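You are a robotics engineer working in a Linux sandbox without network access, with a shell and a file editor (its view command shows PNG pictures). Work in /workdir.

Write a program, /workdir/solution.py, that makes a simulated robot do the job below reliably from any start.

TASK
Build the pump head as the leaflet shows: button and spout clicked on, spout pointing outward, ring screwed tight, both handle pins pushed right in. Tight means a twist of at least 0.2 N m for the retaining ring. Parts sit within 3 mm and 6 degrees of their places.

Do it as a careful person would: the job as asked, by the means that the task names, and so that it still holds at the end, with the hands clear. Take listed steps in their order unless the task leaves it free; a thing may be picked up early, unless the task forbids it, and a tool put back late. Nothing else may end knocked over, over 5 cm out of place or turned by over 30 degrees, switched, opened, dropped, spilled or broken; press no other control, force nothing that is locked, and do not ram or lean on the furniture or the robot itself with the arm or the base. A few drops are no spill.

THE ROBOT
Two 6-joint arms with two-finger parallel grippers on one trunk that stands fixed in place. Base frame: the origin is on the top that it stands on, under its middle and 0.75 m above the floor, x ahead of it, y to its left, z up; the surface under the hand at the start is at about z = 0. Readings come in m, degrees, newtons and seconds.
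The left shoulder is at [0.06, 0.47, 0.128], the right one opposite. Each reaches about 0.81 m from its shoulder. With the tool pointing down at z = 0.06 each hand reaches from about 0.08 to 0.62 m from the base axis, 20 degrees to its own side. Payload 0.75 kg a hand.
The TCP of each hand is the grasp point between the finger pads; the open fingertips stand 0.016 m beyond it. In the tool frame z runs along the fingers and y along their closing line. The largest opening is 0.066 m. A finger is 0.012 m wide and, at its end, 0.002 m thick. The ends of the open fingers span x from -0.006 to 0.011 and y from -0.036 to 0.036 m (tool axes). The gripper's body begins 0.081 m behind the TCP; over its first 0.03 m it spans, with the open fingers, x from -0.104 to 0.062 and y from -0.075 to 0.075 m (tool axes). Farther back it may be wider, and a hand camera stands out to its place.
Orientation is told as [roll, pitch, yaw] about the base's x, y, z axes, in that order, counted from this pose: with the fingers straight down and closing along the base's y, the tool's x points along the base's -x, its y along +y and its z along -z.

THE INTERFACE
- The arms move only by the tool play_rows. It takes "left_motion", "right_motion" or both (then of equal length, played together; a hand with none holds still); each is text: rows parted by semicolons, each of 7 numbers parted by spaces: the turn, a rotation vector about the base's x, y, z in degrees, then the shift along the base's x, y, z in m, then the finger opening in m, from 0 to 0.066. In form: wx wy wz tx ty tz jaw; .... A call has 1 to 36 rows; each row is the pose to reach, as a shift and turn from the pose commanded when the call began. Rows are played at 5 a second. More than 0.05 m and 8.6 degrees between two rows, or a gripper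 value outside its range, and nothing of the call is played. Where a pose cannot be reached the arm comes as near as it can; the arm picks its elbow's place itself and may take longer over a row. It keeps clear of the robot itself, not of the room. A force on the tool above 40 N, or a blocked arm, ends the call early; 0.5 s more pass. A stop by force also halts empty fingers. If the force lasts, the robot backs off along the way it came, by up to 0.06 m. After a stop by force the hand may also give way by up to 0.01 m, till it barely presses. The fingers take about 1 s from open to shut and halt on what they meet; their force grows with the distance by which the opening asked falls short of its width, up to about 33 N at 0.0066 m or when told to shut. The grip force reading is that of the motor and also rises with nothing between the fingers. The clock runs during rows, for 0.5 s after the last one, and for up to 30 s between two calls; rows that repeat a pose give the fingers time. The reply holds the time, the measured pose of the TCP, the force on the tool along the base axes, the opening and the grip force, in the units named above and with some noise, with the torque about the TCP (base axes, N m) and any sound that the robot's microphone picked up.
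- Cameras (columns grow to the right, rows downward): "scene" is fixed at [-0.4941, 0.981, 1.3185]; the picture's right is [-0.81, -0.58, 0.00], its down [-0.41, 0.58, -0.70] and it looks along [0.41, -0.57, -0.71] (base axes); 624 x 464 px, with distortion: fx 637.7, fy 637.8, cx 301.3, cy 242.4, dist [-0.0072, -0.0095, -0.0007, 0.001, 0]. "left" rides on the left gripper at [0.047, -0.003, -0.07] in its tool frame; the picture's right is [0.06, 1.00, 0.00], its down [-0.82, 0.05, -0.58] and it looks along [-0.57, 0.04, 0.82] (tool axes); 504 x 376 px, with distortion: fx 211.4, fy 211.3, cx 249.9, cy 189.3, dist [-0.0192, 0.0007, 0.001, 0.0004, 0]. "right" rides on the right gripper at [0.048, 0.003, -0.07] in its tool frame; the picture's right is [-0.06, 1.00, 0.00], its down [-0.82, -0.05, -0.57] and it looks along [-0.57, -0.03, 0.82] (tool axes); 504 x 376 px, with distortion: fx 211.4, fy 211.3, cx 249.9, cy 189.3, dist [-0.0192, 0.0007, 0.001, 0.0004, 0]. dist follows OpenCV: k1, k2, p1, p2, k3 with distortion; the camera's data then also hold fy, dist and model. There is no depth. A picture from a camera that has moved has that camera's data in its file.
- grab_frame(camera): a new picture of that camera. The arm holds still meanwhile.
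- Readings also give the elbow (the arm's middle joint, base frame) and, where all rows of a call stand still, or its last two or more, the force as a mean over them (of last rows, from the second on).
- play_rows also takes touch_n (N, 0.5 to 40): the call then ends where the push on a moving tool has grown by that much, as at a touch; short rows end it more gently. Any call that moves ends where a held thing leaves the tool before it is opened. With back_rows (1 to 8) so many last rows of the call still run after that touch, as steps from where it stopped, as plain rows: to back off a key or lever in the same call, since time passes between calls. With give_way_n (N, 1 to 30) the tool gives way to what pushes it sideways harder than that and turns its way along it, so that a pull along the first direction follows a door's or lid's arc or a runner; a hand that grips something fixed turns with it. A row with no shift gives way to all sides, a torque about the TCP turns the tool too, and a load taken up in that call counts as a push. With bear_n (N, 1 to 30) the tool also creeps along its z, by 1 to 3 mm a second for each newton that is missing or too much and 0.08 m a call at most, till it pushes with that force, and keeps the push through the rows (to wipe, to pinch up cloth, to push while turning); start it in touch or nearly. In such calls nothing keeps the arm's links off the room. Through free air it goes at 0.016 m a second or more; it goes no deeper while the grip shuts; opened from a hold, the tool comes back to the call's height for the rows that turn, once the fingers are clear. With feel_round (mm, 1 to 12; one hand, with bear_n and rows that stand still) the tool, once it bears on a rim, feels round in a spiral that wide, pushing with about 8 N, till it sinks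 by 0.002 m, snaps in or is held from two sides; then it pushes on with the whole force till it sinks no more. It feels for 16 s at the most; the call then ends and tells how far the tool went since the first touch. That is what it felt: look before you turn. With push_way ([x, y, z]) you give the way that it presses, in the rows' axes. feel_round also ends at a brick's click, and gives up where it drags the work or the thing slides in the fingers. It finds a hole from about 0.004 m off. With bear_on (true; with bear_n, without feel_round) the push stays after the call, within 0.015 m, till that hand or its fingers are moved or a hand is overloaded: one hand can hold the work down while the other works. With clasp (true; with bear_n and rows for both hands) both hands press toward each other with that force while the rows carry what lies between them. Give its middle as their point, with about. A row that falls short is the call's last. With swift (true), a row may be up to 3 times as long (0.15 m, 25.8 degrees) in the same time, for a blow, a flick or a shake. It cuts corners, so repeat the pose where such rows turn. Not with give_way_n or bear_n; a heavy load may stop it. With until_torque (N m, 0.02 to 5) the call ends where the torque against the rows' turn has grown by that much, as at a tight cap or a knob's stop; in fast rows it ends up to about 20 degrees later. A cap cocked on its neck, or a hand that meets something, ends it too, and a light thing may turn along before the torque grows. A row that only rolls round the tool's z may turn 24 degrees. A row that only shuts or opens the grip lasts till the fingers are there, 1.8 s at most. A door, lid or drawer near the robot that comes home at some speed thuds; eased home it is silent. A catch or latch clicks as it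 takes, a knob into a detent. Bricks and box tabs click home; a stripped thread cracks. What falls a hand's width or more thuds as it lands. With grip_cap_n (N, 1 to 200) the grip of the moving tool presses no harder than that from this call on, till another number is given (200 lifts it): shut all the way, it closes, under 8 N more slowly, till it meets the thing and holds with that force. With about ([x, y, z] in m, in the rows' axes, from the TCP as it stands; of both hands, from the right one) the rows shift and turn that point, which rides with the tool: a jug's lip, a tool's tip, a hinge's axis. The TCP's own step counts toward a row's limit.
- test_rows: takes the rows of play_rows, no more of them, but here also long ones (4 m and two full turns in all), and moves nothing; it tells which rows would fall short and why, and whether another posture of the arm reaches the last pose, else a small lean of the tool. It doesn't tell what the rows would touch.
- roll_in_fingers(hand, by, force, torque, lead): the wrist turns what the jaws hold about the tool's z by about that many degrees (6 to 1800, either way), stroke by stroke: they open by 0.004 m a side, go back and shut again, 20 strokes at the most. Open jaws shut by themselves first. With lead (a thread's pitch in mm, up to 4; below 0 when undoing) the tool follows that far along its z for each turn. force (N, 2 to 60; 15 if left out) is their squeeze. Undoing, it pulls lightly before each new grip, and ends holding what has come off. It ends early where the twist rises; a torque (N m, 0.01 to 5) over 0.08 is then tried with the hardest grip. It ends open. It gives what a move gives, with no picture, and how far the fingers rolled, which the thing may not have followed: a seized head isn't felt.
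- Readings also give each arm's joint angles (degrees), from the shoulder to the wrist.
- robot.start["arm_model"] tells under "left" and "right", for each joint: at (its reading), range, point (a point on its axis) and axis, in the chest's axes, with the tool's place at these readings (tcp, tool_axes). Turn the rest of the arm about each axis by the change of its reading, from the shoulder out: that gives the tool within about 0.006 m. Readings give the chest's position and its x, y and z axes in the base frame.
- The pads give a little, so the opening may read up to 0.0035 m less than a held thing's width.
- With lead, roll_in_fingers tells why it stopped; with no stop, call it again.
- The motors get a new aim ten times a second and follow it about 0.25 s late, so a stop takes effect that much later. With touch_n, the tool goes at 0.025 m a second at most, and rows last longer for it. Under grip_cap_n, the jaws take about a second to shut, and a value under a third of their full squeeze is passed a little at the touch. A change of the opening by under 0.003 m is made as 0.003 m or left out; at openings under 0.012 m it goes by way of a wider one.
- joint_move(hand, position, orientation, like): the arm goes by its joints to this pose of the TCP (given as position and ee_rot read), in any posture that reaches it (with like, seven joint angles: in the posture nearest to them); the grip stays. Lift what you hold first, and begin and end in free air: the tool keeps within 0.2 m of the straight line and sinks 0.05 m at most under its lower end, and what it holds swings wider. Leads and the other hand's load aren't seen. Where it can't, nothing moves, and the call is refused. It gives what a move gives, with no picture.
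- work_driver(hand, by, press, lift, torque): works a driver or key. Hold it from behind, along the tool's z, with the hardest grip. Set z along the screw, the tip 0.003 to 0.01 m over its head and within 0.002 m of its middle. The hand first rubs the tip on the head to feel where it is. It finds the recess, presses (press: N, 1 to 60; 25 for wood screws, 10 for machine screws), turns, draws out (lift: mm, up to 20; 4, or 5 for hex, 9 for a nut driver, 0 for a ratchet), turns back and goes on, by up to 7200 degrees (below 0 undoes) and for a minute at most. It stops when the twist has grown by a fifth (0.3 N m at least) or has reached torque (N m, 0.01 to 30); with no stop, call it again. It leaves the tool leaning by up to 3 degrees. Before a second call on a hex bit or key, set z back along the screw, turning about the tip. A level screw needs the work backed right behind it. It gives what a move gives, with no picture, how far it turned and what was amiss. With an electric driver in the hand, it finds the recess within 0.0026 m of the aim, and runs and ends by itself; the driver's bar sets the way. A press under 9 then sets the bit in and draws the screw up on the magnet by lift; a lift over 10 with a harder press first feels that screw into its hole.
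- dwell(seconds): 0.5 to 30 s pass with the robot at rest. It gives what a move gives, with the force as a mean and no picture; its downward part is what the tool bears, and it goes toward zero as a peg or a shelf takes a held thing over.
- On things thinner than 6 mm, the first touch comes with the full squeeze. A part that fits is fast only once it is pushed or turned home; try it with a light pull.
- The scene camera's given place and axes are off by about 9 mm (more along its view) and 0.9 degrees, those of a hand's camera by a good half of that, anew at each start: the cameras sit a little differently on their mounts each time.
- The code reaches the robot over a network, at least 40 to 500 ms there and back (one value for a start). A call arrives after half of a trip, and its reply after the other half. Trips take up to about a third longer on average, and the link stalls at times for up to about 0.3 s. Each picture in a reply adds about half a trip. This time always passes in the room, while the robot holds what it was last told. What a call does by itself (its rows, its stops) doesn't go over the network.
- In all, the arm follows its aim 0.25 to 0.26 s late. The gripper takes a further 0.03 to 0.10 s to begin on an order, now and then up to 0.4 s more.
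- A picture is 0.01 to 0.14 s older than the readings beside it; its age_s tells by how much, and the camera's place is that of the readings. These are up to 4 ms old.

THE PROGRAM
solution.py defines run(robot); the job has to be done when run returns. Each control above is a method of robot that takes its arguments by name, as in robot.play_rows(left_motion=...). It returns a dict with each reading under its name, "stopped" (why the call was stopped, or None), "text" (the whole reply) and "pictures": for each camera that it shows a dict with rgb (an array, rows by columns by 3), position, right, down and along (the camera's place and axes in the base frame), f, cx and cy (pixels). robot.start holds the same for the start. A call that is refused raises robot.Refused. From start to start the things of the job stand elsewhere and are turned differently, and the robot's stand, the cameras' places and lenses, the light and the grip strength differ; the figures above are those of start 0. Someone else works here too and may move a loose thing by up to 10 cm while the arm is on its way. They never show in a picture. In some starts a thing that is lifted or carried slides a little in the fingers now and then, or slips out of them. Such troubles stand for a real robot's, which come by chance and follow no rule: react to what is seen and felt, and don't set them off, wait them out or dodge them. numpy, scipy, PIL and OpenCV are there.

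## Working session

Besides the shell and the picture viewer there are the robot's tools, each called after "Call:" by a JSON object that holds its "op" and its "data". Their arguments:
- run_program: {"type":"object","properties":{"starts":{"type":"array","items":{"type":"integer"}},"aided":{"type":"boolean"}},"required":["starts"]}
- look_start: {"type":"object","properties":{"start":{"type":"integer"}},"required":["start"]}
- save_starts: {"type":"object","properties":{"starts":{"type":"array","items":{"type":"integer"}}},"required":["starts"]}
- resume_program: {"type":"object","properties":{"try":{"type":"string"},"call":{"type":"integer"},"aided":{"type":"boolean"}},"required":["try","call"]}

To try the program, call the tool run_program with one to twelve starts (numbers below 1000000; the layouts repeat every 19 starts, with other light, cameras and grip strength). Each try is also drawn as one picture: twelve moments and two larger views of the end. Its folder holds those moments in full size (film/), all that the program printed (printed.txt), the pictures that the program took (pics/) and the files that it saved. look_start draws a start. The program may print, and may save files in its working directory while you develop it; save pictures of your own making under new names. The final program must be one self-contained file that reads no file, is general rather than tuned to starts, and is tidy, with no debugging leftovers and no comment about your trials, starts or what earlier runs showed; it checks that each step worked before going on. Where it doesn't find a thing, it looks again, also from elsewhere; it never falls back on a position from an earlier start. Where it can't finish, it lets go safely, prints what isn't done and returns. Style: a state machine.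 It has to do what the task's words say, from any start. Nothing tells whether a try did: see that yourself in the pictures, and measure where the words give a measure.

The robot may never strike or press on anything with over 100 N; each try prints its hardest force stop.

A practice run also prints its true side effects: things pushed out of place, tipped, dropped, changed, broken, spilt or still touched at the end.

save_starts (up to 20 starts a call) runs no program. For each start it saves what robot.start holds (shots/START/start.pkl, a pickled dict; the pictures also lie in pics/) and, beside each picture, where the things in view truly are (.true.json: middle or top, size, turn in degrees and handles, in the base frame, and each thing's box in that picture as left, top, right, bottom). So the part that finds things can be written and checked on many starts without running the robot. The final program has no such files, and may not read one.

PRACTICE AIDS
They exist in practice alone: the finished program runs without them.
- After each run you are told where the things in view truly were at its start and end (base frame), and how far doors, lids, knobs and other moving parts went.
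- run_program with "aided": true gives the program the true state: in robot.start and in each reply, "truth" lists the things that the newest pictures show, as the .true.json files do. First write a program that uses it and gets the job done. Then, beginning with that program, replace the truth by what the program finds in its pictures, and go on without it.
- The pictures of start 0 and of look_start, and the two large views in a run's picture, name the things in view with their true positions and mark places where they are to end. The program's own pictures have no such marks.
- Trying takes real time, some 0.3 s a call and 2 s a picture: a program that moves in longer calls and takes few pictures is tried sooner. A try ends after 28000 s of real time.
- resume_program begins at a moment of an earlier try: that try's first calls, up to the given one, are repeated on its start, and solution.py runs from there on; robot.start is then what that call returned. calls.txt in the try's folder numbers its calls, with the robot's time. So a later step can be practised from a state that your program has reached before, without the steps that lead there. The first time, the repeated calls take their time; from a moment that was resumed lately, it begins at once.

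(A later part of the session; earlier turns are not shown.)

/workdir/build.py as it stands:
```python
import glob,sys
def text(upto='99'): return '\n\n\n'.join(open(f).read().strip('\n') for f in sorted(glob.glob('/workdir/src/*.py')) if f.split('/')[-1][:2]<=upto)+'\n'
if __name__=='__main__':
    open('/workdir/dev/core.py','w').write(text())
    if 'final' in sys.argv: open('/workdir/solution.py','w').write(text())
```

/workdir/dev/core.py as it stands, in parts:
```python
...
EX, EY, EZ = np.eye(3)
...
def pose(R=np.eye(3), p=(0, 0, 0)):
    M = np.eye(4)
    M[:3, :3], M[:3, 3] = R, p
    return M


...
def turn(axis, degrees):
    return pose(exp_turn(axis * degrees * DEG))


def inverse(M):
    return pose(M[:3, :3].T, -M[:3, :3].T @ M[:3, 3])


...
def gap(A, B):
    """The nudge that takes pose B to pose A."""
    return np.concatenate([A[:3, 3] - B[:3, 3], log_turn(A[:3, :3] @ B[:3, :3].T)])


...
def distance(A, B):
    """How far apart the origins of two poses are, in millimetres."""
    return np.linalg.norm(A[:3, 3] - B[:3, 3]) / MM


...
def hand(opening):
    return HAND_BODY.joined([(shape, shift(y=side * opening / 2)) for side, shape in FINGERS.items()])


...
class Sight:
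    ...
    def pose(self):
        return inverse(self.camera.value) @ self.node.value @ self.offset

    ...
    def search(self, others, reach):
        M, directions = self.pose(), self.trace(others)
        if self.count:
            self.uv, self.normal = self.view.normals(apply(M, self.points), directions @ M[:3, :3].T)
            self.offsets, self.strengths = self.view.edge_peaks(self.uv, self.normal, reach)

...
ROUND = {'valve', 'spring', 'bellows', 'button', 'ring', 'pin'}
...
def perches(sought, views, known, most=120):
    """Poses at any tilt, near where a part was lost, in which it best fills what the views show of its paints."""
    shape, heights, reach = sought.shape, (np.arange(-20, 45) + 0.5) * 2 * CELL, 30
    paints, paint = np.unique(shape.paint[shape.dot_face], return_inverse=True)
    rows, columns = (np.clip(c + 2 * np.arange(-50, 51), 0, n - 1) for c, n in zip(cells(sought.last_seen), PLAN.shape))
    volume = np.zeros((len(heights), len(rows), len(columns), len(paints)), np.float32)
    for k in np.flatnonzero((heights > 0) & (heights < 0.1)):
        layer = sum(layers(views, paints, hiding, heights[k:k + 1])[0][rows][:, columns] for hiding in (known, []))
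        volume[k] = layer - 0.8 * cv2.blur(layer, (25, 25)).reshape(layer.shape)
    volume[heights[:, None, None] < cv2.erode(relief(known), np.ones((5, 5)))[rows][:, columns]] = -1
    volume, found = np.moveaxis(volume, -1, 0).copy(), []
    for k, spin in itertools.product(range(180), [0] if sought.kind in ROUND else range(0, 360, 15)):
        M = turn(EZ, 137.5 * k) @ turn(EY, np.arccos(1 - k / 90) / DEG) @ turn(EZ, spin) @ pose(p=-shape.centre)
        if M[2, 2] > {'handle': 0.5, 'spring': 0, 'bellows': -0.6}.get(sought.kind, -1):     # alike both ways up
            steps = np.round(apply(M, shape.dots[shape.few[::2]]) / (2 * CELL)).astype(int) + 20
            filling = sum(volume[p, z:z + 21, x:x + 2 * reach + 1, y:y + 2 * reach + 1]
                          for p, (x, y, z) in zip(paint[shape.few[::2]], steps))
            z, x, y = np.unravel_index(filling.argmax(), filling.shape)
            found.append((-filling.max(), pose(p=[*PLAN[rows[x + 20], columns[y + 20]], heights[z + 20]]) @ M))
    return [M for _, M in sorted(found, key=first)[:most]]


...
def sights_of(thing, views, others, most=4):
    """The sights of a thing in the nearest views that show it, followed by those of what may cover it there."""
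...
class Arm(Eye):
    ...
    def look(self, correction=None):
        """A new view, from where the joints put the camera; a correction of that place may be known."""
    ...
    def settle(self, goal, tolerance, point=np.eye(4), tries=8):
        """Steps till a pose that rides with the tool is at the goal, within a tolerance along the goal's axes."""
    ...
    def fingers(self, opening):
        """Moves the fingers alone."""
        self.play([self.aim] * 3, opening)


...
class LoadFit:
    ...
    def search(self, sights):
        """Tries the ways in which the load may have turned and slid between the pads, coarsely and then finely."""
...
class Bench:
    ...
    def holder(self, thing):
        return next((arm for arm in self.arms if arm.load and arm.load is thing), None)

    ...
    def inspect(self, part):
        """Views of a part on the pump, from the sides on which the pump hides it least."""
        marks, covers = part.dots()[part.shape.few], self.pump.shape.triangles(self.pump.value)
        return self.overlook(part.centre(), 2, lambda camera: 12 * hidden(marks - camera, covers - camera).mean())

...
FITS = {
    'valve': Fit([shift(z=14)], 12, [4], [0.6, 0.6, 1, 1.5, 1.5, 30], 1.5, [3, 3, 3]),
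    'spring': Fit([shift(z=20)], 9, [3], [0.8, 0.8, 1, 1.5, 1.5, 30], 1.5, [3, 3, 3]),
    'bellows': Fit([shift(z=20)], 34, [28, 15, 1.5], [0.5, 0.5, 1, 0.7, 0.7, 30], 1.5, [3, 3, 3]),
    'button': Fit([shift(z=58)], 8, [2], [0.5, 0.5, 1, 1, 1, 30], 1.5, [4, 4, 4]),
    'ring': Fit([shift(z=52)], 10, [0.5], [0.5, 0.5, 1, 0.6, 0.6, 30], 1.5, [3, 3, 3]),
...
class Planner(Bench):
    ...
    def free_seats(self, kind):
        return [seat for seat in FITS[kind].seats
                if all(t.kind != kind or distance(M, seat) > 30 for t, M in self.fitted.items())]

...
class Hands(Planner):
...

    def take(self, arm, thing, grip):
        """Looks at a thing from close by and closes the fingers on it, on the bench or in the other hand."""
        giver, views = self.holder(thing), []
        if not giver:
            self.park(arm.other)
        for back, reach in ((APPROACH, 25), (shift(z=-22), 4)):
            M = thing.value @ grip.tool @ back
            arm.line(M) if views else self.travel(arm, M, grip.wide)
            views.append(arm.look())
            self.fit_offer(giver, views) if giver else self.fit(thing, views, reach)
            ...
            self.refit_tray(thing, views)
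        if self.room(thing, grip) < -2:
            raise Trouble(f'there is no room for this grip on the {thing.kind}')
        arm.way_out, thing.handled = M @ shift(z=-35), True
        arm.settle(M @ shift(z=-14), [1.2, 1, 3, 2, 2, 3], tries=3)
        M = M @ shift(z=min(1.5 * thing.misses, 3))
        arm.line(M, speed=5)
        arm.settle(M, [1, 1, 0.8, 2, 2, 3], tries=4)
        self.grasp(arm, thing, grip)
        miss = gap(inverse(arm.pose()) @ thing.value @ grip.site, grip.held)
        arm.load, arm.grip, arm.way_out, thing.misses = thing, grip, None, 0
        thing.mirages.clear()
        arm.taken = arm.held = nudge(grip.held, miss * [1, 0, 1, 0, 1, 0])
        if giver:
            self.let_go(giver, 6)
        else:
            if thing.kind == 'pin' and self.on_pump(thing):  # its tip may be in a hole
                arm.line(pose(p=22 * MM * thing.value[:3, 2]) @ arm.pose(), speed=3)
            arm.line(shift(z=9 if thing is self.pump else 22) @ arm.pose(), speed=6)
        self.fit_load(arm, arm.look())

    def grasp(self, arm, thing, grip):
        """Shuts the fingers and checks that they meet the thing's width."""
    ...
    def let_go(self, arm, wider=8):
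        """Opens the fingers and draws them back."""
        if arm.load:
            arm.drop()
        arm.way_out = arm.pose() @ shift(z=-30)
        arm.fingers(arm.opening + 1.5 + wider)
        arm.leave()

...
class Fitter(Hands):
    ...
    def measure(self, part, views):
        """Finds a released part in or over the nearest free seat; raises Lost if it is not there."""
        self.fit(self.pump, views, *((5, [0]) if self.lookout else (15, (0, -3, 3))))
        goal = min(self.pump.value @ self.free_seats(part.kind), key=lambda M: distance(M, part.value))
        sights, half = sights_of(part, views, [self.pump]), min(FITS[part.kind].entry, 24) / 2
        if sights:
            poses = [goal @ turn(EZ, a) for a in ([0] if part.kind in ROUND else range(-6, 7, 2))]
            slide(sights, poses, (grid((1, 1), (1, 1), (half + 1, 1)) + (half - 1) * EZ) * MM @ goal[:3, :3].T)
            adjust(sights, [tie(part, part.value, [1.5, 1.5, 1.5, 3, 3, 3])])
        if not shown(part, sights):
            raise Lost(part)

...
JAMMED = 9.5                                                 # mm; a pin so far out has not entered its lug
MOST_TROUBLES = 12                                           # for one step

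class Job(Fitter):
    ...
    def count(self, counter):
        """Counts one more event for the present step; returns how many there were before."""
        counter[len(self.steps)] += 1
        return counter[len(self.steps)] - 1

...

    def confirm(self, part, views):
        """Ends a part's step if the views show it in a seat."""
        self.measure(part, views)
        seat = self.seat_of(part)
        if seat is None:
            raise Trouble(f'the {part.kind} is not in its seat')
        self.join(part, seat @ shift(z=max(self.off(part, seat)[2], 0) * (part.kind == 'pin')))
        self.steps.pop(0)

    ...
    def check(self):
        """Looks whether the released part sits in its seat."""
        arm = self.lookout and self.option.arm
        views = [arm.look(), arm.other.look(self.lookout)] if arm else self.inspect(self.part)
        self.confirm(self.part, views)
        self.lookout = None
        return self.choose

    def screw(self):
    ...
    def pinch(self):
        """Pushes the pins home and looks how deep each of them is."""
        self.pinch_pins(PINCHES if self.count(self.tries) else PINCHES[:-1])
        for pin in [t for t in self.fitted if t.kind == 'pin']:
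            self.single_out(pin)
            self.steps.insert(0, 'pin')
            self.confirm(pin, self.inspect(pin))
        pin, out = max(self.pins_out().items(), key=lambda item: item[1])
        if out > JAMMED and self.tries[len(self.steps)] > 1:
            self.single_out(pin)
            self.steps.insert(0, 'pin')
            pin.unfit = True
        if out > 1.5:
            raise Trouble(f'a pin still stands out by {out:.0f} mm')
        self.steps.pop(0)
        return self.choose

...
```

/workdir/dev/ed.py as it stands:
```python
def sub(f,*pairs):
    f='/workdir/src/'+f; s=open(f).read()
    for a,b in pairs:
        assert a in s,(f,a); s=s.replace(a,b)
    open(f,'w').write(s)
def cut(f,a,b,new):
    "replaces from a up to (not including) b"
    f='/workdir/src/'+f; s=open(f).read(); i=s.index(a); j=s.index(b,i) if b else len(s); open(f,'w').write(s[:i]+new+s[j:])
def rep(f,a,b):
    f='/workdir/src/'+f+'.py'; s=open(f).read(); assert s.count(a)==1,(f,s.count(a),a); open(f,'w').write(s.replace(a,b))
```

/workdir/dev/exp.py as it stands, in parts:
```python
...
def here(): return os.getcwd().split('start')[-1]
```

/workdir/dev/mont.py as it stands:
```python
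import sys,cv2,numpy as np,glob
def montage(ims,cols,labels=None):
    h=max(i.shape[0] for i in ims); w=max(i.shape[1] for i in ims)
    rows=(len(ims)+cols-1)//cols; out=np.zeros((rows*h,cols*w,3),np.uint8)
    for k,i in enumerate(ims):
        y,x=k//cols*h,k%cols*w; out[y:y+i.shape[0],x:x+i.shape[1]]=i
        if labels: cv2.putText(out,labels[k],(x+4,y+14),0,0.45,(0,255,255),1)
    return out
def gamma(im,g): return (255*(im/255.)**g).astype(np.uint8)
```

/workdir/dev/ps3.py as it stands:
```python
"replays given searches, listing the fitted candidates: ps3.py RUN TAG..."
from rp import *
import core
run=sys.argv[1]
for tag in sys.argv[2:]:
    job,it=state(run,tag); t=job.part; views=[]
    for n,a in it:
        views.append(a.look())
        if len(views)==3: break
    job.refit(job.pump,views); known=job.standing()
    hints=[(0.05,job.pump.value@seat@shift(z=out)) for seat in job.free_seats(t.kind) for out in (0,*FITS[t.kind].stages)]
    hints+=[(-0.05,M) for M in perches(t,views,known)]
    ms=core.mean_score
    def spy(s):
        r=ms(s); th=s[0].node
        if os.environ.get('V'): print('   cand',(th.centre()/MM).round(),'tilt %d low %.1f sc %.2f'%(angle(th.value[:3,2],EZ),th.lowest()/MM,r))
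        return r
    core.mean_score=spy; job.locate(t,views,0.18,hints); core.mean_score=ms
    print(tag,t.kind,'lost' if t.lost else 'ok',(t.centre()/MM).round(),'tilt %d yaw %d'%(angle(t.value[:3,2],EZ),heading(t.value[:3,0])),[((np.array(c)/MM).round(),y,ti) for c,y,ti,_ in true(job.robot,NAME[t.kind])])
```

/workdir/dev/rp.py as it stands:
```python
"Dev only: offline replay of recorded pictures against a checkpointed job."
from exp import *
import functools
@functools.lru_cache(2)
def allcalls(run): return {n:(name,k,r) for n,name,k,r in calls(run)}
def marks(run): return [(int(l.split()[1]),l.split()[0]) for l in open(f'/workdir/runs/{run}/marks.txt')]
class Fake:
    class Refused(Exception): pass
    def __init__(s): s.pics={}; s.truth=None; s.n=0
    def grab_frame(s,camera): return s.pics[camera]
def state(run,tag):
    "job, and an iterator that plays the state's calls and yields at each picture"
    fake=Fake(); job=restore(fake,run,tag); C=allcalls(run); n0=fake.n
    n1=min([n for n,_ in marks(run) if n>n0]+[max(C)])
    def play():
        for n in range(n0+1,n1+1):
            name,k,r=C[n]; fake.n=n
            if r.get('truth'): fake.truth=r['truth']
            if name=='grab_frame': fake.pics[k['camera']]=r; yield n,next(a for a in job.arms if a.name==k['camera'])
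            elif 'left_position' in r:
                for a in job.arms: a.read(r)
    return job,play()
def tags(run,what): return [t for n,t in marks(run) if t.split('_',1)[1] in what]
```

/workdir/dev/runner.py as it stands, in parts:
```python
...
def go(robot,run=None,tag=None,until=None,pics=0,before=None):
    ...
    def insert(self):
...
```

```bash
cd /workdir/dev; export OMP_NUM_THREADS=1 OPENBLAS_NUM_THREADS=1 PYTHONPATH=.:$PYTHONPATH; cat ../src/70_arm.py; python3 sl.py 044_start94 | tail -40; cat runner.py; cat sol_dev.py
```

```text
# ------------------------------------------------------------------------------------------- the arms

OPEN = 66
STIFFNESS = np.array([165, 265, 280, 52, 120, 20])            # N m for each radian that a joint is held back
JOINT_SETS = [3, 4, 5], [0, 3, 4, 5], [0, 2, 3, 4, 5], [0, 1, 3, 4, 5], [0, 1, 2, 3, 4, 5]   # the finest first


class Trouble(Exception):
    """A step did not go as it should."""


class Lost(Trouble):
    """A thing is not where it was thought to be."""

    def __init__(self, thing):
        super().__init__(f'the {thing.kind} is not where it was')
        thing.lost = True


class Arm(Eye):
    """A soft arm. Its joints rest below their aim and stick, so each aim has to lead its joint."""

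    def __init__(self, robot, name):
        super().__init__(name, robot.start)
        self.robot, self.other = robot, None
        self.load = self.grip = None                         # the thing in the hand and the grip on it
        self.taken = self.held = None                        # the grip's site in the tool's frame: last sure, and now
        self.asked, self.aim, self.clicks = OPEN, None, 0
        self.way_out = None                                  # while the hand is in a tight place: the pose to leave by
        self.walls = 0.66, 0.6                               # how far ahead and aside the arm may stand out
        self.read(robot.start)

    def read(self, reply):
        self.q = backward(self.side, read_pose(reply, self.name))
        self.opening = reply[self.name + '_gripper_width'] / MM
        self.torque, self.squeeze = np.array(reply[self.name + '_torque']), reply[self.name + '_grip_force']

    def pose(self):
        return self.tool(self.q)

    def point(self):
        """The load's pose in the tool's frame."""
        return self.held @ inverse(self.grip.site)

    def dots(self):
        """Dots on the hand and its load."""
        dots = apply(self.pose(), hand_dots(round(self.opening)))
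        return np.vstack([dots, apply(self.pose() @ self.point(), self.load.shape.dots[::5])]) if self.load else dots

    def load_box(self):
        """The box round the load in the tool's frame, in millimetres."""
        if self.load:
            corners = apply(self.point(), self.load.shape.corners) / MM
            return np.array([corners.min(0), corners.max(0)])

    def look(self, correction=None):
        """A new view, from where the joints put the camera; a correction of that place may be known."""
        view = self.view(self.robot.grab_frame(camera=self.name)['pictures'][self.name], self.q, self.opening)
        if correction:
            view.camera.value = correction.value @ view.camera.value
        beside = hand(round(self.other.opening)).triangles(inverse(view.camera.value) @ self.other.pose())
        view.cover(np.vstack([view.covers, beside]))
        return view

    def hand_sights(self, view, camera):
        """The sights of this hand, which rides with its camera, in a view of the other hand."""
        def slim_part(points, contour):
            return contour & (points[:, 2] > -45 * MM)
        tool = inverse(self.mount.value)
        return [Sight(view, shape, camera, tool @ shift(y=side * self.opening / 2), choose=slim_part, most=MOST / 2)
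                for side, shape in FINGERS.items()] + [Sight(view, HAND_BODY, camera, tool, weight=0)]

    # ---- reach

    def readings(self, M):
        """The joint readings at which the tool truly stands at one or many poses, and their room in degrees."""
        q = backward(self.side, M)
        q = 2 * q - self.true_joints(q)
        return q, np.minimum(q - LOWEST, HIGHEST - q) / DEG

    def joints(self, M):
        q, room = self.readings(M)
        return np.clip(q, LOWEST, HIGHEST) if (room > -1.5).all() else None

    def leeway(self, M, q):
        """How many mm the hand's body and the upper arm keep from the walls, at one or many poses and their joints."""
        ahead, aside = (row @ [-0.013, 0, -0.144, 1] + abs(row[..., :3]) @ [0.091, 0.075, 0.086]
                        for row in (M[..., 0, :], self.side * M[..., 1, :]))
        return np.minimum(self.walls[0] - ahead, self.walls[1] - np.maximum(aside, overhang(q))) / MM

    def strain(self, M):
        """How awkward one or many poses are, from 0 up; endless if out of reach."""
        q, room = self.readings(M)
        leeway = self.leeway(M, q)
        near_ends = ramp(room, np.array([4, 5, 35, 30, 15, 25]), 0) @ [2, 1, 3, 1, 1, 1] + 2 * ramp(leeway, 30, 5)
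        free = (room > [1, 1, 12, 2, 2, 2]).all(-1) & (leeway > 5)
        return np.where(free, near_ends + 0.5 * levers(q)[..., 1], np.inf)

    def raised(self, M, height):
        """The joint readings for the pose M, lifted till fingers and load are above a height.

        If need be, it is leant, or moved away from the shoulder."""
        ends = np.vstack([TIP_Z * EZ, *([box_corners(self.load_box())] if self.load else [])])
        lowest = apply(M, ends * MM)[:, 2].min()
        outward = unit((M[:3, 3] - SHOULDER * [1, self.side, 1]) * [1, 1, 0])
        for out, lean in itertools.product((0, 0.025, 0.05, 0.08), (0, 8, 16, 25, 35)):
            N = nudge(M, np.r_[EZ * max(0, height * MM - lowest) + outward * out, np.cross(outward, EZ) * lean * DEG])
            q = self.joints(N)
            if q is not None and self.leeway(N, q) > 5:
                return q

    # ---- orders

    def lead(self, q, way):
        """How far the aim has to lie from q to move each joint one way (-1 or 1), or to leave it at rest (0)."""
        load = levers(q)
        sag = np.array([0, 0.16, 0, 0, 0, 0]) + load * [0, 1.7, 0.47, 0.31, 0.16, 0]
        stick = np.array([0.13, 0.47, 0.38, 0.13, 0.2, 0.14]) + abs(load) * [0, 0.94, 0, 0, 0, 0]
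        return (way * stick - sag) * DEG

    def home(self, q):
        """Goes to some joint readings by an absolute order, after which the aim is known exactly."""
        aim = q + self.lead(q, 0)
        M = forward(self.side, aim)
        angles = Rotation.from_matrix(M[:3, :3] @ DOWN[:3, :3]).as_euler('xyz', degrees=True)
        self.note(self.robot.joint_move(hand=self.name, position=M[:3, 3].tolist(), orientation=angles.tolist()), aim)

    def rows(self, aims):
        start = forward(self.side, self.aim)
        steps = [gap(forward(self.side, q), start) for q in aims]
        return ';'.join('%.4f %.4f %.4f %.6f %.6f %.6f %.4f' % (*d[3:] / DEG, *d[:3], self.asked * MM) for d in steps)

    def play(self, aims, opening=None, others=None, **options):
        """Sends the aims as rows of one call, with the other arm's if there are any."""
        self.asked = self.asked if opening is None else min(opening, OPEN)
        orders = {self: aims, self.other: others} if others else {self: aims}
        reply = self.robot.play_rows(**{arm.name + '_motion': arm.rows(a) for arm, a in orders.items()}, **options)
        self.other.read(reply)
        for arm, a in orders.items():
            arm.note(reply, a[-1])
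        self.clicks += len(re.findall('snap|click', reply['text']))
        if self.load and ('left the tool' in str(reply['stopped']) or self.opening < 0.4 * self.grip.width):
            raise Lost(self.drop())
        if reply['stopped']:
            raise Trouble(f"the {self.name} arm was stopped: {reply['stopped']}")

    def note(self, reply, aim):
        self.read(reply)
        if reply['stopped']:
            self.aim = self.q.copy()
        elif re.search('out of reach|f[ae]ll short', reply['text']):
            self.aim = self.q + self.lead(self.q, 0)
        else:
            self.aim = np.array(aim)

    def drop(self):
        """Notes that the load has left the grip, and where; returns it. It may still be between the fingers."""
        thing, self.load, self.way_out = self.load, None, self.pose() @ shift(z=-30)
        thing.value = self.pose() @ self.point()
        thing.last_seen = thing.centre()
        return thing

    # ---- moves

    def step(self, change, rows=1):
        """Moves the joints by a small change and leaves them at rest."""
        q, way = self.q, ways(change)
        aims = [q + change * k / rows + self.lead(q, way) for k in [*range(rows + 1), rows, rows]]
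        self.play(aims + [q + change + self.lead(q, 0)])

    def settle(self, goal, tolerance, point=np.eye(4), tries=8):
        """Steps till a pose that rides with the tool is at the goal, within a tolerance along the goal's axes."""
        scale = np.kron(np.eye(2), goal[:3, :3].T) / (UNITS * tolerance)[:, None]
        extra = np.zeros(6)
        for _ in range(tries):
            miss = scale @ gap(goal, self.pose() @ point)
            if abs(miss).max() < 1:
                return
            slopes = scale @ jacobian(self.side, self.true_joints(self.q), point)
            for joints in JOINT_SETS:
                change = np.zeros(6)
                change[joints] = np.linalg.lstsq(slopes[:, joints], miss, rcond=None)[0]
                if abs(miss - slopes @ change).max() < 0.75:
                    break
            if abs(change).max() > 5 * DEG:
                self.line(goal @ inverse(point), speed=5)
                continue
            before = self.q
            self.step(change + extra * ways(change), 1 + int(abs(change).max() / (2 * DEG)))
            stuck = (change != 0) & (abs(self.q - before) < 0.04 * DEG)
            extra = np.where(stuck, np.minimum(extra + 0.07 * DEG, 0.3 * DEG), 0)

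    def follow(self, path, opening=None, **options):
        """Plays a path of joint readings and leaves the joints at rest."""
        path = np.array([self.q, *path])
        way = ways(np.diff(path, axis=0))
        aims = [q + self.lead(q, w) for q, w in zip([*path, path[-1], path[-1]], [way[0], *way, way[-1], 0])]
        for part in np.array_split(aims, (len(aims) + 13) // 14):
            self.play(part, opening, **options)

    def swing(self, *corners, opening=None):
        """Goes through some joint readings, from each to the next on the shortest way of the joints."""
        self.follow(joint_path([self.q, *corners]), opening, swift=True)

    def line(self, M, opening=None, speed=15):
        """Goes to the pose M on a straight line, by up to speed mm a row."""
        start = self.pose()
        d = gap(M, start)
        rows = int(1.3 * max(np.linalg.norm(d[:3]) / MM / speed, np.linalg.norm(d[3:]) / DEG / 5)) + 1
        path, room = self.readings(np.array([nudge(start, d * f) for f in eased(rows)]))
        if not (room > np.minimum(-0.8, room[0] - 0.3)).all():
            raise Trouble(f'the {self.name} arm cannot reach there')
        self.follow(path, opening)

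    def leave(self):
        """Goes straight out of a tight place."""
        M, self.way_out = self.way_out, None
        self.line(M, speed=8)

    def pushing(self, force, point):
        """Aims that build up a force (N, base axes) at a pose that rides with the tool, and keep it a while."""
        q, slopes = self.q, jacobian(self.side, self.true_joints(self.q), point)
        way = ways(np.linalg.solve(slopes, np.r_[unit(force) * 2 * MM, 0, 0, 0]))
        return [q + self.lead(q, way) + slopes[:3].T @ force / STIFFNESS * min(1, k / 5) for k in range(8)]

    def easing(self):
        """Aims that take all push off the tool."""
        return list(np.linspace(self.aim, self.q + self.lead(self.q, 0), 4)[1:])

    def fingers(self, opening):
        """Moves the fingers alone."""
        self.play([self.aim] * 3, opening)


def ways(change):
    return np.clip(change / (0.02 * DEG), -1, 1)


def joint_path(corners):
    """The rows of joint readings on a way through some corners, slower at each of them."""
    path = []
    for a, b in zip(corners, corners[1:]):
        turned = np.abs(b - a) / DEG
        if turned.max() > 0.01:
            rows = int(max(turned @ [0.21, 0.21, 0.17, 0.08, 0.08, 0], turned.sum() / 11)) + 2
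            path += [a + (b - a) * f for f in eased(rows)]
    return path or corners[-1:]


def eased(n):
    """n fractions of a way, with a soft start and a soft end."""
    t = np.arange(1, n + 1) / n
    return t - 0.6 * np.sin(2 * np.pi * t) / (2 * np.pi)
044_start94  
58 insert valve: 78 20 15 3 m(-0.1 0.4 -0.6) 
95 insert spring: 74 17 12 1 m(-0.7 1. -0.6) 
135 insert bellows: 73 41 37 27 13 1 m(0.3 1.1 0.) 
202 insert button: 35 15 10 1 m(0.6 1.5 1.) 
242 insert ring: 39 18 13 -1 m(-0.1 0.2 -0.6) 
369 insert spout: 71 20 14 14 7 m(0.1 -0. 0.5) 
418 insert handle: [insert: the handle is not where it was] 
420 recover handle: 
425 search handle: [search: the handle is nowhere to be seen] 
484 recover handle: 
486 search handle: [search: the handle is nowhere to be seen] 
546 recover handle: 
556 search handle: [search: the handle is nowhere to be seen] 
605 recover handle: 
607 search handle: [search: the handle is nowhere to be seen] 
667 recover handle: 
669 search handle: [search: the handle is nowhere to be seen] 
729 recover handle: 
739 search handle: [search: the handle is nowhere to be seen] 
788 recover handle: 
790 search handle: [search: the handle is nowhere to be seen] 
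850 recover handle: 
852 search handle: [search: the handle is nowhere to be seen] 
912 recover handle: 
922 search handle: [search: the handle is nowhere to be seen] 
971 recover handle: 
973 search handle: [search: the handle is nowhere to be seen] 
1033 recover handle: 
1035 search handle: [search: the handle is nowhere to be seen] 
1095 recover handle: 
1105 search handle: [search: the handle is nowhere to be seen] [Not done: the handle is not fitted; the pin is not fitted; the pin is not fitted; the pins are not pushed right in]
"Dev only: runs the state machine with a checkpoint before each state and a log in log.txt."
from exp import *
import traceback
def tr(robot,name):
    return ' '.join('(%d %d %d y%d t%d)'%(*np.round(np.array(c)/MM),y,t) for c,y,t,_ in true(robot,name))
LAST={}
def instrument(job,log):
    def wrap(name,after):
        f=getattr(Job,name)
        def g(self,*a,**k):
            try: r=f(self,*a,**k)
            except Trouble as e: log('   ',name,'!!',e,after(self,a,None)); raise
            log('   ',name,after(self,a,r)); return r
        setattr(Job,name,g)
    sh,fi,im=core.shown,core.find,core.improve
    def shown(t,sights):
        LAST['shown']='sc %s paint %.2f'%(np.array([s.score for s in sights if s.weight]),np.mean(paint_marks(sights)+[0])); return sh(t,sights)
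    def find(*a):
        r=fi(*a); LAST['find']=r.score if r else -1; return r
    def improve(sights,*a):
        r=im(sights,*a); LAST['scores']=np.array([s.score for s in sights if s.weight]); return r
    core.shown,core.find,core.improve=shown,find,improve
    def pic(b,views,name):
        if PICS[0]: snap(b,views,'p%04d_%s'%(b.robot.n,name),2)
    def fitlog(b,a,r):
        t=a[0]
        if t.lost: snap(b,a[1],'lost%04d_%s'%(b.robot.n,t.kind),2)
        return '%s %s at %s yaw %d true %s'%(t.kind,LAST.pop('shown',''),(t.centre()/MM).round(),heading(t.value[:3,0]),tr(b.robot,NAME.get(t.kind,t.kind)))
    wrap('fit',fitlog)
    def watchlog(b,a,r):
        if r: pic(b,r,'watch')
        return '%d %s sc %s true %s | %s'%(b.robot.n,b.off(a[0].load,b.option.seat).round(1) if a[0].load else '',LAST.get('scores'),tr(b.robot,NAME[b.part.kind]),tr(b.robot,'housing'))
    wrap('watch',watchlog)
    wrap('take',lambda b,a,r:'%s %s w %.1f z %s held %s'%(a[0].name,a[1].kind,a[0].opening,a[0].pose()[:3,2],(gap(a[0].held,a[2].held)/UNITS).round(1) if a[0].load else ''))
    def mlog(b,a,r):
        t=a[0]; snap(b,a[1],'m%04d_%s'%(b.robot.n,t.kind),2); off=min((b.off(t,s) for s in FITS[t.kind].seats),key=lambda o:np.linalg.norm(o[:3]))
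        return '%s off %s %s true %s | %s'%(t.kind,off.round(1),LAST.pop('shown',''),tr(b.robot,NAME[t.kind]),tr(b.robot,'housing'))
    wrap('measure',mlog)
    wrap('locate',lambda b,a,r:'%s lost %s sc %.2f at %s z %s true %s'%(a[0].kind,a[0].lost,LAST['find'],(a[0].centre()/MM).round(),a[0].value[:3,2],tr(b.robot,NAME.get(a[0].kind,a[0].kind))))
    wrap('press_home',lambda b,a,r:'%s'%r)
    wrap('screw_stroke',lambda b,a,r:'%s'%r)
PICS=[0]
def traced(state,log):
    def f():
        try: return state()
        except Trouble: raise
        except Exception: log('CRASH',traceback.format_exc()); print('CRASH'); raise
    f.__name__=state.__name__; return f
def go(robot,run=None,tag=None,until=None,pics=0,before=None):
    robot=Spy(robot); f=open('log.txt','w'); PICS[0]=pics
    def log(*a): print(*a,file=f,flush=True)
    job=restore(robot,f'{run}_start{here()}',tag) if run else Job(robot); instrument(job,log)
    state=getattr(job,tag.split('_',1)[1]) if run else job.survey
    if before: state=before(job) or state
    real=sys.stdout
    class Tee:
        def write(s,x): real.write(x); f.write(x); f.flush()
        def flush(s): pass
    sys.stdout=Tee()
    try:
        while state:
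            name=state.__name__
            if name!='choose': log('==',robot.n,'t',robot.last.get('clock'),name,job.steps[:1]); save(job,f'{robot.n}_{name}')
            if until and until(job,name): break
            state=job.advance(traced(state,log))
    except Exception: log(traceback.format_exc()); print(traceback.format_exc()[-400:])
    sys.stdout=real
def dropping(plan,seed=0):
    "dev hook: lets each listed kind fall once near the pump; plan = {kind: (least, most) mm from the place over its seat}"
    rng=np.random.default_rng(seed); real=Job.insert; plan=dict(plan)
    def insert(self):
        k=self.part.kind
        if k not in plan: return real(self)
        r=rng.uniform(*plan.pop(k)); a=rng.uniform(0,2*np.pi); arm=self.option.arm; self.park(arm.other)
        for _ in range(8):
            M=shift(r*np.cos(a),r*np.sin(a))@self.pump.value@self.option.above; a+=0.8
            if arm.joints(M) is not None: break
        self.travel(arm,M); t=arm.drop(); arm.fingers(OPEN); print('DROP',k,round(r),file=open('drops.txt','a'))
        raise Lost(t)
    Job.insert=insert
import os,sys; sys.path.insert(0,'/workdir/dev')
from runner import go
def run(robot): go(robot)
```

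```bash
cd /workdir/dev; export OMP_NUM_THREADS=1 OPENBLAS_NUM_THREADS=1 PYTHONPATH=.:$PYTHONPATH; python3 - <<'EOF'
from ed import *
rep('55_search',"{'handle': 0.5, 'spring': 0, 'bellows': -0.6}","{'handle': -0.02, 'spring': 0, 'bellows': -0.6}")
EOF
cd ..; python3 build.py; cd dev; time V=1 python3 ps3.py 044_start94 425_search 486_search; grep -n "locate" ../runs/044_start94/log.txt | tail -3 | cut -c1-200; cat pv.py
```

```text
   cand [300. -85.  43.] tilt 90 low 0.0 sc 0.53
   cand [298. -82.  47.] tilt 79 low 3.0 sc 0.25
   cand [299. -86.  47.] tilt 90 low -1.5 sc 0.27
   cand [307. -89.  44.] tilt 76 low -0.3 sc 0.23
   cand [300. -85.  44.] tilt 88 low 0.8 sc 0.39
   cand [303. -84.  49.] tilt 88 low -0.1 sc 0.27
425_search handle ok [300. -85.  43.] tilt 90 yaw 170 [(array([298., -84.,  43.]), -136.0, 90)]
   cand [300. -85.  43.] tilt 90 low 0.1 sc 0.55
   cand [299. -85.  47.] tilt 90 low -1.4 sc 0.27
   cand [298. -82.  45.] tilt 79 low 1.0 sc 0.25
   cand [301. -85.  47.] tilt 86 low 3.1 sc 0.25
   cand [306. -88.  44.] tilt 78 low -0.2 sc 0.26
   cand [304. -84.  49.] tilt 87 low 0.1 sc 0.27
486_search handle ok [300. -85.  43.] tilt 90 yaw 177 [(array([298., -84.,  43.]), -136.0, 90)]
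200:    locate handle lost True sc 0.23 at [288.  -3. 100.] z [0.   0.01 1.  ] true (298 -84 43 y-136 t90)
201:    locate handle lost True sc 0.24 at [288.  -3. 100.] z [0.   0.01 1.  ] true (298 -84 43 y-136 t90)
206:    locate handle lost True sc 0.20 at [288.  -3. 100.] z [0.   0.01 1.  ] true (298 -84 43 y-136 t90)
"pv.py RUN n n n: the dev run's pictures at these calls"
from rp import *
from mont import *
ims=[];names=[]
for a in sys.argv[1:]:
    if '_start' in a: run=a; continue
    name,k,r=allcalls(run)[int(a)]; ims.append(cv2.resize(gamma(r['pictures'][k['camera']]['rgb'][...,::-1].copy(),0.6),None,fx=1.3,fy=1.3,interpolation=cv2.INTER_CUBIC)); names.append(run[-3:]+' '+a)
cv2.imwrite('/workdir/v/fp.png',montage(ims,3,names))
real	0m11.639s
user	0m12.023s
sys	0m0.327s
```

```bash
cd /workdir; for d in runs/03[7-9]* runs/04*; do [ -f $d/log.txt ] && grep -h "measure spout" $d/log.txt | tail -1 | sed "s#^ *measure spout#$(basename $d)#" | sed 's/sc \[[^]]*\] paint [0-9.]*//' ; done | python3 -c "
import sys,re
for l in sys.stdin:
    m=re.search(r'^(\S+).*off \[([^]]*)\].*true \((.*?)\) \| \((.*?)\)',l)
    if not m: print(l[:100]); continue
    off=[float(x) for x in m.group(2).split()]; a=float(re.search('y(-?\d+)',m.group(3)).group(1)); b=float(re.search('y(-?\d+)',m.group(4)).group(1))
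    print(m.group(1)[:3]+m.group(1)[9:],'%.1f/%d'%(off[5],(a-b+180)%360-180),end='; ')
"; echo; cat dev/ho.py
```

```text
03719 0.1/0; 03720 0.5/0; 03721 -0.4/-1; 03722 -0.7/1; 03723 0.3/0; 03725 0.6/0; 03726 -0.6/0; 03727 -0.8/-1; 03729 0.9/0; 03736 -0.9/-1; 03846 1.1/0; 03847 2.2/5; 03849 0.6/1; 03956 -0.5/0; 03957 1.0/-1; 03958 0.1/1; 04061 0.3/2; 04062 -2.0/-2; 04063 -0.7/1; 04064 1.7/2; 04065 -0.8/1; 04066 0.0/1; 04067 0.3/0; 04068 0.3/1; 04069 -1.3/1; 04277 -0.9/-1; 04380 0.7/0; 04381 0.4/-1; 04382 0.8/0; 04383 -0.7/-2; 04384 1.1/1; 04385 -1.1/1; 04386 0.5/0; 04387 0.3/-1; 04388 -1.4/-2; 04393 0.1/0; 044102 -2.0/0; 044104 -2.1/0; 044112 0.2/0; 04489 -0.8/0; 04490 -4.6/-2; 04491 -5.3/-7; 04492 -2.5/-1; 04494 1.5/1; 04496 0.4/-1; 04498 2.5/1; 
"true offset of the handle in the housing (x at both holes) and of the pins, at each state from the handle on"
from exp import *
for run in sys.argv[1:]:
    M={int(l.split()[1]):l.split()[0].split('_')[1] for l in open(f'/workdir/runs/{run}/marks.txt')}; T={}; out=[]; last=None
    for n,name,k,r in calls(run):
        new=r.get('truth') or []
        h=[t for t in new if 'housing' in t['name']]; hd=[t for t in new if 'carrying' in t['name']]
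        if h and hd:
            h,hd=h[0],hd[0]; H=pose(p=h['centre'][:2]+[0])@turn(EZ,h['yaw']-90)@shift(-0.4); p=apply(inverse(H),hd['centre'])/MM; a=(hd['yaw']-h['yaw']+180)%360-180
            pins=sorted((round(q[1]) for q in (apply(inverse(H),t['centre'])/MM for t in new if 'pin' in t['name']) if abs(q[0])<12 and abs(q[2]-35)<5))
            if abs(p[2]-35)<5 and abs(p[1])<9: last='%.1f/%d%s'%(p[0]+33.25,a,pins or '')
        if n in M and last and M[n] not in('fetch','arrange'): out.append('%d%s %s'%(n,M[n][:2],last))
    print(run[4:],' | '.join(out).replace(', ',','))<string>:6: SyntaxWarning: invalid escape sequence '\d'
<string>:6: SyntaxWarning: invalid escape sequence '\d'
```

```bash
cd /workdir; for r in 038_start47 044_start90 044_start91 044_start98; do echo $r; awk '/insert \[.spout/,/arrange \[.handle/' runs/$r/log.txt | grep -E "watch|measure|press" | sed 's/sc \[[^]]*\]//; s/  */ /g' | cut -c1-170; done
```

```text
038_start47
 watch 666 [ 4.6 1.2 85.1 0.2 -0.1 -0.2] true (317 -67 122 y70 t2) | (236 -32 27 y65 t0)
 watch 669 [ 0.3 0.6 17.7 -0. -0.3 0.1] true (314 -66 55 y70 t2) | (236 -32 27 y65 t0)
 watch 676 [ 0. -0.9 13.8 -0.4 0. -0.5] true (313 -66 51 y70 t2) | (236 -32 27 y65 t0)
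 watch 679 [ 0.1 -0.9 14.1 -0.3 -0. -0.5] true (314 -66 51 y70 t2) | (236 -32 27 y65 t0)
 watch 682 [ 0.2 0.2 14.3 -0.1 -0. -0.1] true (314 -65 52 y70 t2) | (236 -32 27 y65 t0)
 watch 685 [ 0.5 0.5 9.4 0.2 -0.2 -0.9] true (315 -64 47 y70 t1) | (237 -33 27 y67 t0)
 watch 689 [-0.1 0.6 13.9 0.1 0. 0.1] true (314 -64 51 y72 t1) | (237 -33 27 y67 t0)
 watch 699 [-1. -0. 13.6 0.2 0.1 -0.2] true (314 -64 51 y72 t1) | (237 -33 27 y67 t0)
 watch 704 [-0.1 -0.2 14.1 0.3 -0.1 0. ] true (315 -64 52 y72 t1) | (237 -33 27 y67 t0)
 watch 707 [-0.1 -0.1 9.3 0.4 -0.2 -0.3] true (315 -64 47 y72 t1) | (237 -33 27 y67 t0)
 watch 714 [-0.5 -0.9 14.2 0.5 0.2 -0.1] true (315 -64 51 y72 t1) | (237 -33 27 y67 t0)
 watch 721 [ 0.2 -0.8 13.5 0.6 -0. 0.6] true (315 -65 51 y73 t1) | (237 -33 27 y67 t0)
 watch 724 [ 0.2 -0.9 13.8 0.5 0. 0.3] true (315 -65 51 y72 t1) | (237 -33 27 y67 t0)
 watch 727 [-0.1 0.3 6.1 -0.1 0.2 1.5] true (314 -67 43 y71 t1) | (237 -34 27 y66 t0)
 press_home True F [2. 3.2 0.6]
 measure !! the spout is not where it was spout off [-0.2 1.4 0. -0.4 1.2 0. ] paint 0.67 true (312 -73 37 y67 t0) | (237 -35 27 y62 t0)
 measure spout off [-2.1 1.1 2.5 -0.5 -0.2 2.2] paint 0.69 true (312 -73 37 y67 t0) | (237 -35 27 y62 t0)
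044_start90
 watch 423 [ 1.1 -3.1 74.9 -0.1 0.5 0. ] true (187 -16 110 y-92 t1) | (273 -21 27 y-91 t0)
 watch 426 [ 0.3 -1. 17.6 0.1 0.1 -0.2] true (188 -19 53 y-92 t1) | (273 -21 27 y-91 t0)
 watch 432 [ 0.4 -0.4 13.7 -0.1 0.2 -0.1] true (188 -20 49 y-92 t1) | (273 -21 27 y-91 t0)
 watch 435 [ 0.7 0.6 4.5 0.2 -0.2 0.6] true (188 -21 40 y-92 t1) | (272 -21 27 y-90 t0)
 press_home True
 measure spout off [-0. 0.6 1.1 -0.6 -0.5 -4.6] paint 0.60 true (188 -21 37 y-92 t0) | (272 -22 27 y-90 t0)
044_start91
 watch 447 [ 2.7 -0.6 72.9 0.3 0.2 0.1] true (204 4 108 y-96 t1) | (292 2 27 y-91 t0)
 watch 450 [-1.2 -0.2 18.8 0.2 1.9 -0.7] true (209 4 54 y-96 t1) | (292 2 27 y-91 t0)
 watch 456 [-0.2 -0.6 13.2 0. 0.1 -0. ] true (208 3 49 y-95 t2) | (292 2 27 y-91 t0)
 watch 466 [-0.5 0.5 13.5 0.2 0.1 0.1] true (208 2 50 y-95 t1) | (292 2 27 y-91 t0)
 watch 469 [-0.2 -0.1 6.9 -0.1 -0. 0.4] true (208 3 43 y-95 t1) | (292 1 27 y-90 t0)
 press_home True
 measure spout off [ 0.2 1.3 0.2 0.6 -0.4 -5.3] paint 0.69 true (208 2 37 y-96 t0) | (292 1 27 y-89 t0)
044_start98
 watch 425 [-0.4 0.3 74.5 0.3 -0.3 0.6] true (291 116 108 y152 t3) | (251 42 27 y150 t0)
 watch 428 [-1. -0.5 19.1 -0.1 4. 0.3] true (292 116 54 y152 t3) | (251 42 27 y150 t0)
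 watch 432 [-0.1 -0.4 13.5 -0.4 0.2 0.2] true (291 116 50 y152 t1) | (251 42 27 y150 t0)
 watch 435 [ 0. 0. 5.7 -0. -0.1 0.2] true (291 116 42 y152 t1) | (251 42 27 y151 t0)
 press_home True
 measure spout off [-0.6 -1.1 -0.7 0.6 0.1 2.5] paint 0.68 true (292 116 37 y152 t0) | (251 42 27 y151 t0)
```

```bash
cd /workdir/dev; export OMP_NUM_THREADS=1 OPENBLAS_NUM_THREADS=1 PYTHONPATH=.:$PYTHONPATH; python3 - <<'EOF'
from ed import *
rep('85_hands','''    def take(self, arm, thing, grip):
        """Looks at a thing from close by and closes the fingers on it, on the bench or in the other hand."""''','''    def close_on(self, arm, thing, grip):
        """Looks at a thing from close by and closes the fingers on it, on the bench or in the other hand."""''')
rep('85_hands','''        self.grasp(arm, thing, grip)
        miss = gap(''','''        self.grasp(arm, thing, grip)

    def take(self, arm, thing, grip):
        """Picks a thing up, or takes it over from the other hand, and finds how it sits in the fingers."""
        giver = self.holder(thing)
        self.close_on(arm, thing, grip)
        miss = gap(''')
rep('90_job','''    def confirm(self, part, views):
        """Ends a part's step if the views show it in a seat."""
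        self.measure(part, views)
        seat''','''    def confirm(self, part):
        """Ends a part's step if it was seen in a seat."""
        seat''')
rep('90_job','''        views = [arm.look(), arm.other.look(self.lookout)] if arm else self.inspect(self.part)
        self.confirm(self.part, views)
        self.lookout = None
        return self.choose
''','''        self.measure(self.part, [arm.look(), arm.other.look(self.lookout)] if arm else self.inspect(self.part))
        self.lookout = None
        askew = self.part.kind == 'spout' and abs(self.off(self.part, self.option.seat)[5]) > ASKEW
        if askew and self.count(self.troubles) < MOST_TROUBLES - 3:
            return self.straighten
        self.confirm(self.part)
        return self.choose

    def straighten(self):
        """Turns the spout in its socket till it points outward."""
        arm, askew = self.option.arm, self.off(self.part, self.option.seat)[5]
        self.close_on(arm, self.part, self.option.grip)
        hub, self.part.value = inverse(arm.pose()) @ self.part.value, self.part.value @ turn(EZ, -askew)
        arm.settle(self.part.value, [0.7, 0.7, 1, 1, 1, 0.5], hub)
        self.let_go(arm)
        return self.check
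''')
rep('90_job','''            self.confirm(pin, self.inspect(pin))
''','''            self.measure(pin, self.inspect(pin))
            self.confirm(pin)
''')
rep('90_job','''MOST_TROUBLES = 12 ''','''ASKEW = 3.2                                                  # degrees; a spout that is farther round is turned back
MOST_TROUBLES = 12 ''')
rep('88_fitting','''        goal = min(self.pump.value @ self.free_seats(part.kind), key=lambda M: distance(M, part.value))
        sights, half = sights_of(part, views, [self.pump]), min(FITS[part.kind].entry, 24) / 2
        if sights:
            poses = [goal @ turn(EZ, a) for a in ([0] if part.kind in ROUND else range(-6, 7, 2))]
''','''        seat = min(self.free_seats(part.kind), key=lambda M: distance(self.pump.value @ M, part.value))
        goal, sights = self.pump.value @ seat, sights_of(part, views, [self.pump])
        half, turns = min(FITS[part.kind].entry, 24) / 2, self.off(part, seat)[5] + np.arange(-8, 9, 2)
        if sights:
            poses = [goal] if part.kind in ROUND else [goal @ turn(EZ, a) for a in turns]
''')
EOF
cd ..; python3 build.py; cd dev; python3 lint.py; cat ../runs/044_start91/marks.txt | tr '\n' ';'; echo; cat ../runs/044_start94/marks.txt | tr '\n' ';' | cut -c1-700
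```

```text
self attrs never set: set()
set but never read: set()
long lines: [] 2532
0_survey 0;48_arrange 48;48_fetch 48;61_recover 61;66_arrange 66;66_fetch 66;79_fetch 79;79_insert 79;105_check 105;107_arrange 107;107_fetch 107;123_fetch 123;123_insert 123;147_check 147;149_arrange 149;149_fetch 149;163_fetch 163;163_insert 163;192_check 192;194_arrange 194;194_fetch 194;207_fetch 207;207_insert 207;236_check 236;238_arrange 238;238_fetch 238;252_fetch 252;252_insert 252;275_check 275;277_recover 277;279_search 279;294_check 294;301_screw 301;320_screw 320;341_screw 341;359_screw 359;383_arrange 383;403_fetch 403;414_fetch 414;434_fetch 434;434_insert 434;474_check 474;476_arrange 476;491_recover 491;496_search 496;512_arrange 512;528_recover 528;533_arrange 533;535_recover 535;537_search 537;548_arrange 548;569_fetch 569;581_fetch 581;581_insert 581;613_check 613;615_arrange 615;615_fetch 615;631_fetch 631;631_insert 631;658_check 658;660_arrange 660;676_recover 676;681_arrange 681;701_fetch 701;715_fetch 715;715_insert 715;752_check 752;754_arrange 754;770_recover 770;775_arrange 775;797_pinch 797;841_recover 841;843_arrange 843;843_pinch 843;889_recover 889;898_arrange 898;898_pinch 898;949_finish 949;
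0_survey 0;48_arrange 48;48_fetch 48;58_fetch 58;58_insert 58;80_check 80;82_arrange 82;82_fetch 82;95_fetch 95;95_insert 95;117_check 117;119_arrange 119;119_fetch 119;135_fetch 135;135_insert 135;163_check 163;165_arrange 165;188_fetch 188;202_fetch 202;202_insert 202;227_check 227;229_arrange 229;229_fetch 229;242_fetch 242;242_insert 242;268_check 268;270_screw 270;293_screw 293;315_screw 315;337_arrange 337;356_fetch 356;369_fetch 369;369_insert 369;401_check 401;403_arrange 403;403_fetch 403;418_fetch 418;418_insert 418;420_recover 420;425_search 425;484_recover 484;486_search 486;546_recover 546;556_search 556;605_recover 605;607_search 607;667_recover 667;669_search 669;729_recover 7
```

```bash
cd /workdir; cat > solution.py <<'EOF'
import os,sys; sys.path.insert(0,'/workdir/dev')
from runner import *
def run(robot):
    if here()=='91': go(robot,'044','474_check',until=lambda job,name: job.steps[0]=='handle')
    else: go(robot,'044','425_search',until=lambda job,name: job.steps[0]=='pinch')
EOF
cp -r src /tmp/src_045
```

```text
(no output)
```

Call:
{"op": "resume_program", "data": {"try": "044_start91", "call": 474, "aided": true}}

```text
start 91: the program ran to its end; ended at 1082 s after 118 calls; force stops 0; side effects: none; picture: runs/045_start91/film.png
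truly, at the start (base frame, m): pump housing middle [0.338, 0.028, 0.027], turned -40.0 degrees; air valve middle [0.362, 0.158, 0.009], turned 134.0 degrees; pump spring middle [0.08, 0.149, 0.017], turned -105.0 degrees; pump bellows middle [0.136, 0.026, 0.023], turned 0.0 degrees; carrying handle middle [0.296, -0.166, 0.008], turned -165.0 degrees; handle pin middle [0.316, 0.246, 0.016], turned 93.0 degrees; handle pin middle [0.316, 0.171, 0.016], turned 93.0 degrees; pump button middle [0.145, -0.159, 0.009], turned 37.0 degrees; retaining ring middle [0.242, -0.381, 0.01], turned 129.0 degrees; pouring spout middle [0.221, 0.29, 0.015], turned -104.0 degrees; leaflet middle [0.563, 0.02, 0.133], turned -95.0 degrees
truly, at the end (base frame, m): pump housing middle [0.291, 0.012, 0.027], turned -65.0 degrees; carrying handle middle [0.296, -0.166, 0.008], turned -165.0 degrees; handle pin middle [0.316, 0.246, 0.016], turned 93.0 degrees; handle pin middle [0.316, 0.171, 0.016], turned 93.0 degrees; pump button middle [0.291, 0.012, 0.067], turned -69.0 degrees; retaining ring middle [0.291, 0.013, 0.056], turned 99.0 degrees; pouring spout middle [0.213, -0.021, 0.037], turned -72.0 degrees; leaflet middle [0.563, 0.02, 0.133], turned -95.0 degrees; bezel ring middle [0.319, 0.59, 0.006], turned -90.0 degrees; push button middle [0.224, 0.636, 0.008], turned -90.0 degrees; bezel ring middle [0.319, 0.675, 0.006], turned -90.0 degrees
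straighten: the fingers closed to 0.0 mm on the spout
```

Call:
{"op": "resume_program", "data": {"try": "044_start94", "call": 425, "aided": true}}

```text
start 94: the program ran to its end; ended at 1599 s after 359 calls; force stops 0; side effects: none; picture: runs/046_start94/film.png
truly, at the start (base frame, m): pump housing middle [0.401, 0.077, 0.027], turned 130.0 degrees; air valve middle [0.115, 0.245, 0.017], turned -129.0 degrees; pump spring middle [0.222, 0.127, 0.017], turned 162.0 degrees; pump bellows middle [0.215, -0.02, 0.023], turned -81.0 degrees; carrying handle middle [0.447, -0.12, 0.008], turned -90.0 degrees; handle pin middle [0.366, 0.296, 0.016], turned 93.0 degrees; handle pin middle [0.366, 0.221, 0.016], turned 93.0 degrees; pump button middle [0.334, -0.135, 0.009], turned 150.0 degrees; retaining ring middle [0.15, -0.142, 0.01], turned 52.0 degrees; pouring spout middle [0.296, 0.35, 0.028], turned -90.0 degrees; leaflet middle [0.62, 0.076, 0.133], turned -89.0 degrees
truly, at the end (base frame, m): pump housing middle [0.229, 0.042, 0.027], turned 119.0 degrees; carrying handle middle [0.298, -0.084, 0.043], turned -136.0 degrees; handle pin middle [0.366, 0.296, 0.016], turned 93.0 degrees; handle pin middle [0.366, 0.221, 0.016], turned 93.0 degrees; pump button middle [0.228, 0.042, 0.067], turned -114.0 degrees; retaining ring middle [0.228, 0.042, 0.056], turned -63.0 degrees; pouring spout middle [0.303, 0.083, 0.037], turned 120.0 degrees; bezel ring middle [0.369, 0.64, 0.006], turned -90.0 degrees; push button middle [0.274, 0.686, 0.008], turned -90.0 degrees; bezel ring middle [0.369, 0.725, 0.006], turned -90.0 degrees
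relay: no grip brings the handle to its place
search: the handle is nowhere to be seen
relay: no grip brings the handle to its place
relay: no grip brings the handle to its place
search: the handle is nowhere to be seen
relay: no grip brings the handle to its place
relay: no grip brings the handle to its place
search: the handle is nowhere to be seen
relay: no grip brings the handle to its place
relay: no grip brings the handle to its place
search: the handle is nowhere to be seen
Not done: the handle is not fitted; the pin is not fitted; the pin is not fitted; the pins are not pushed right in
```

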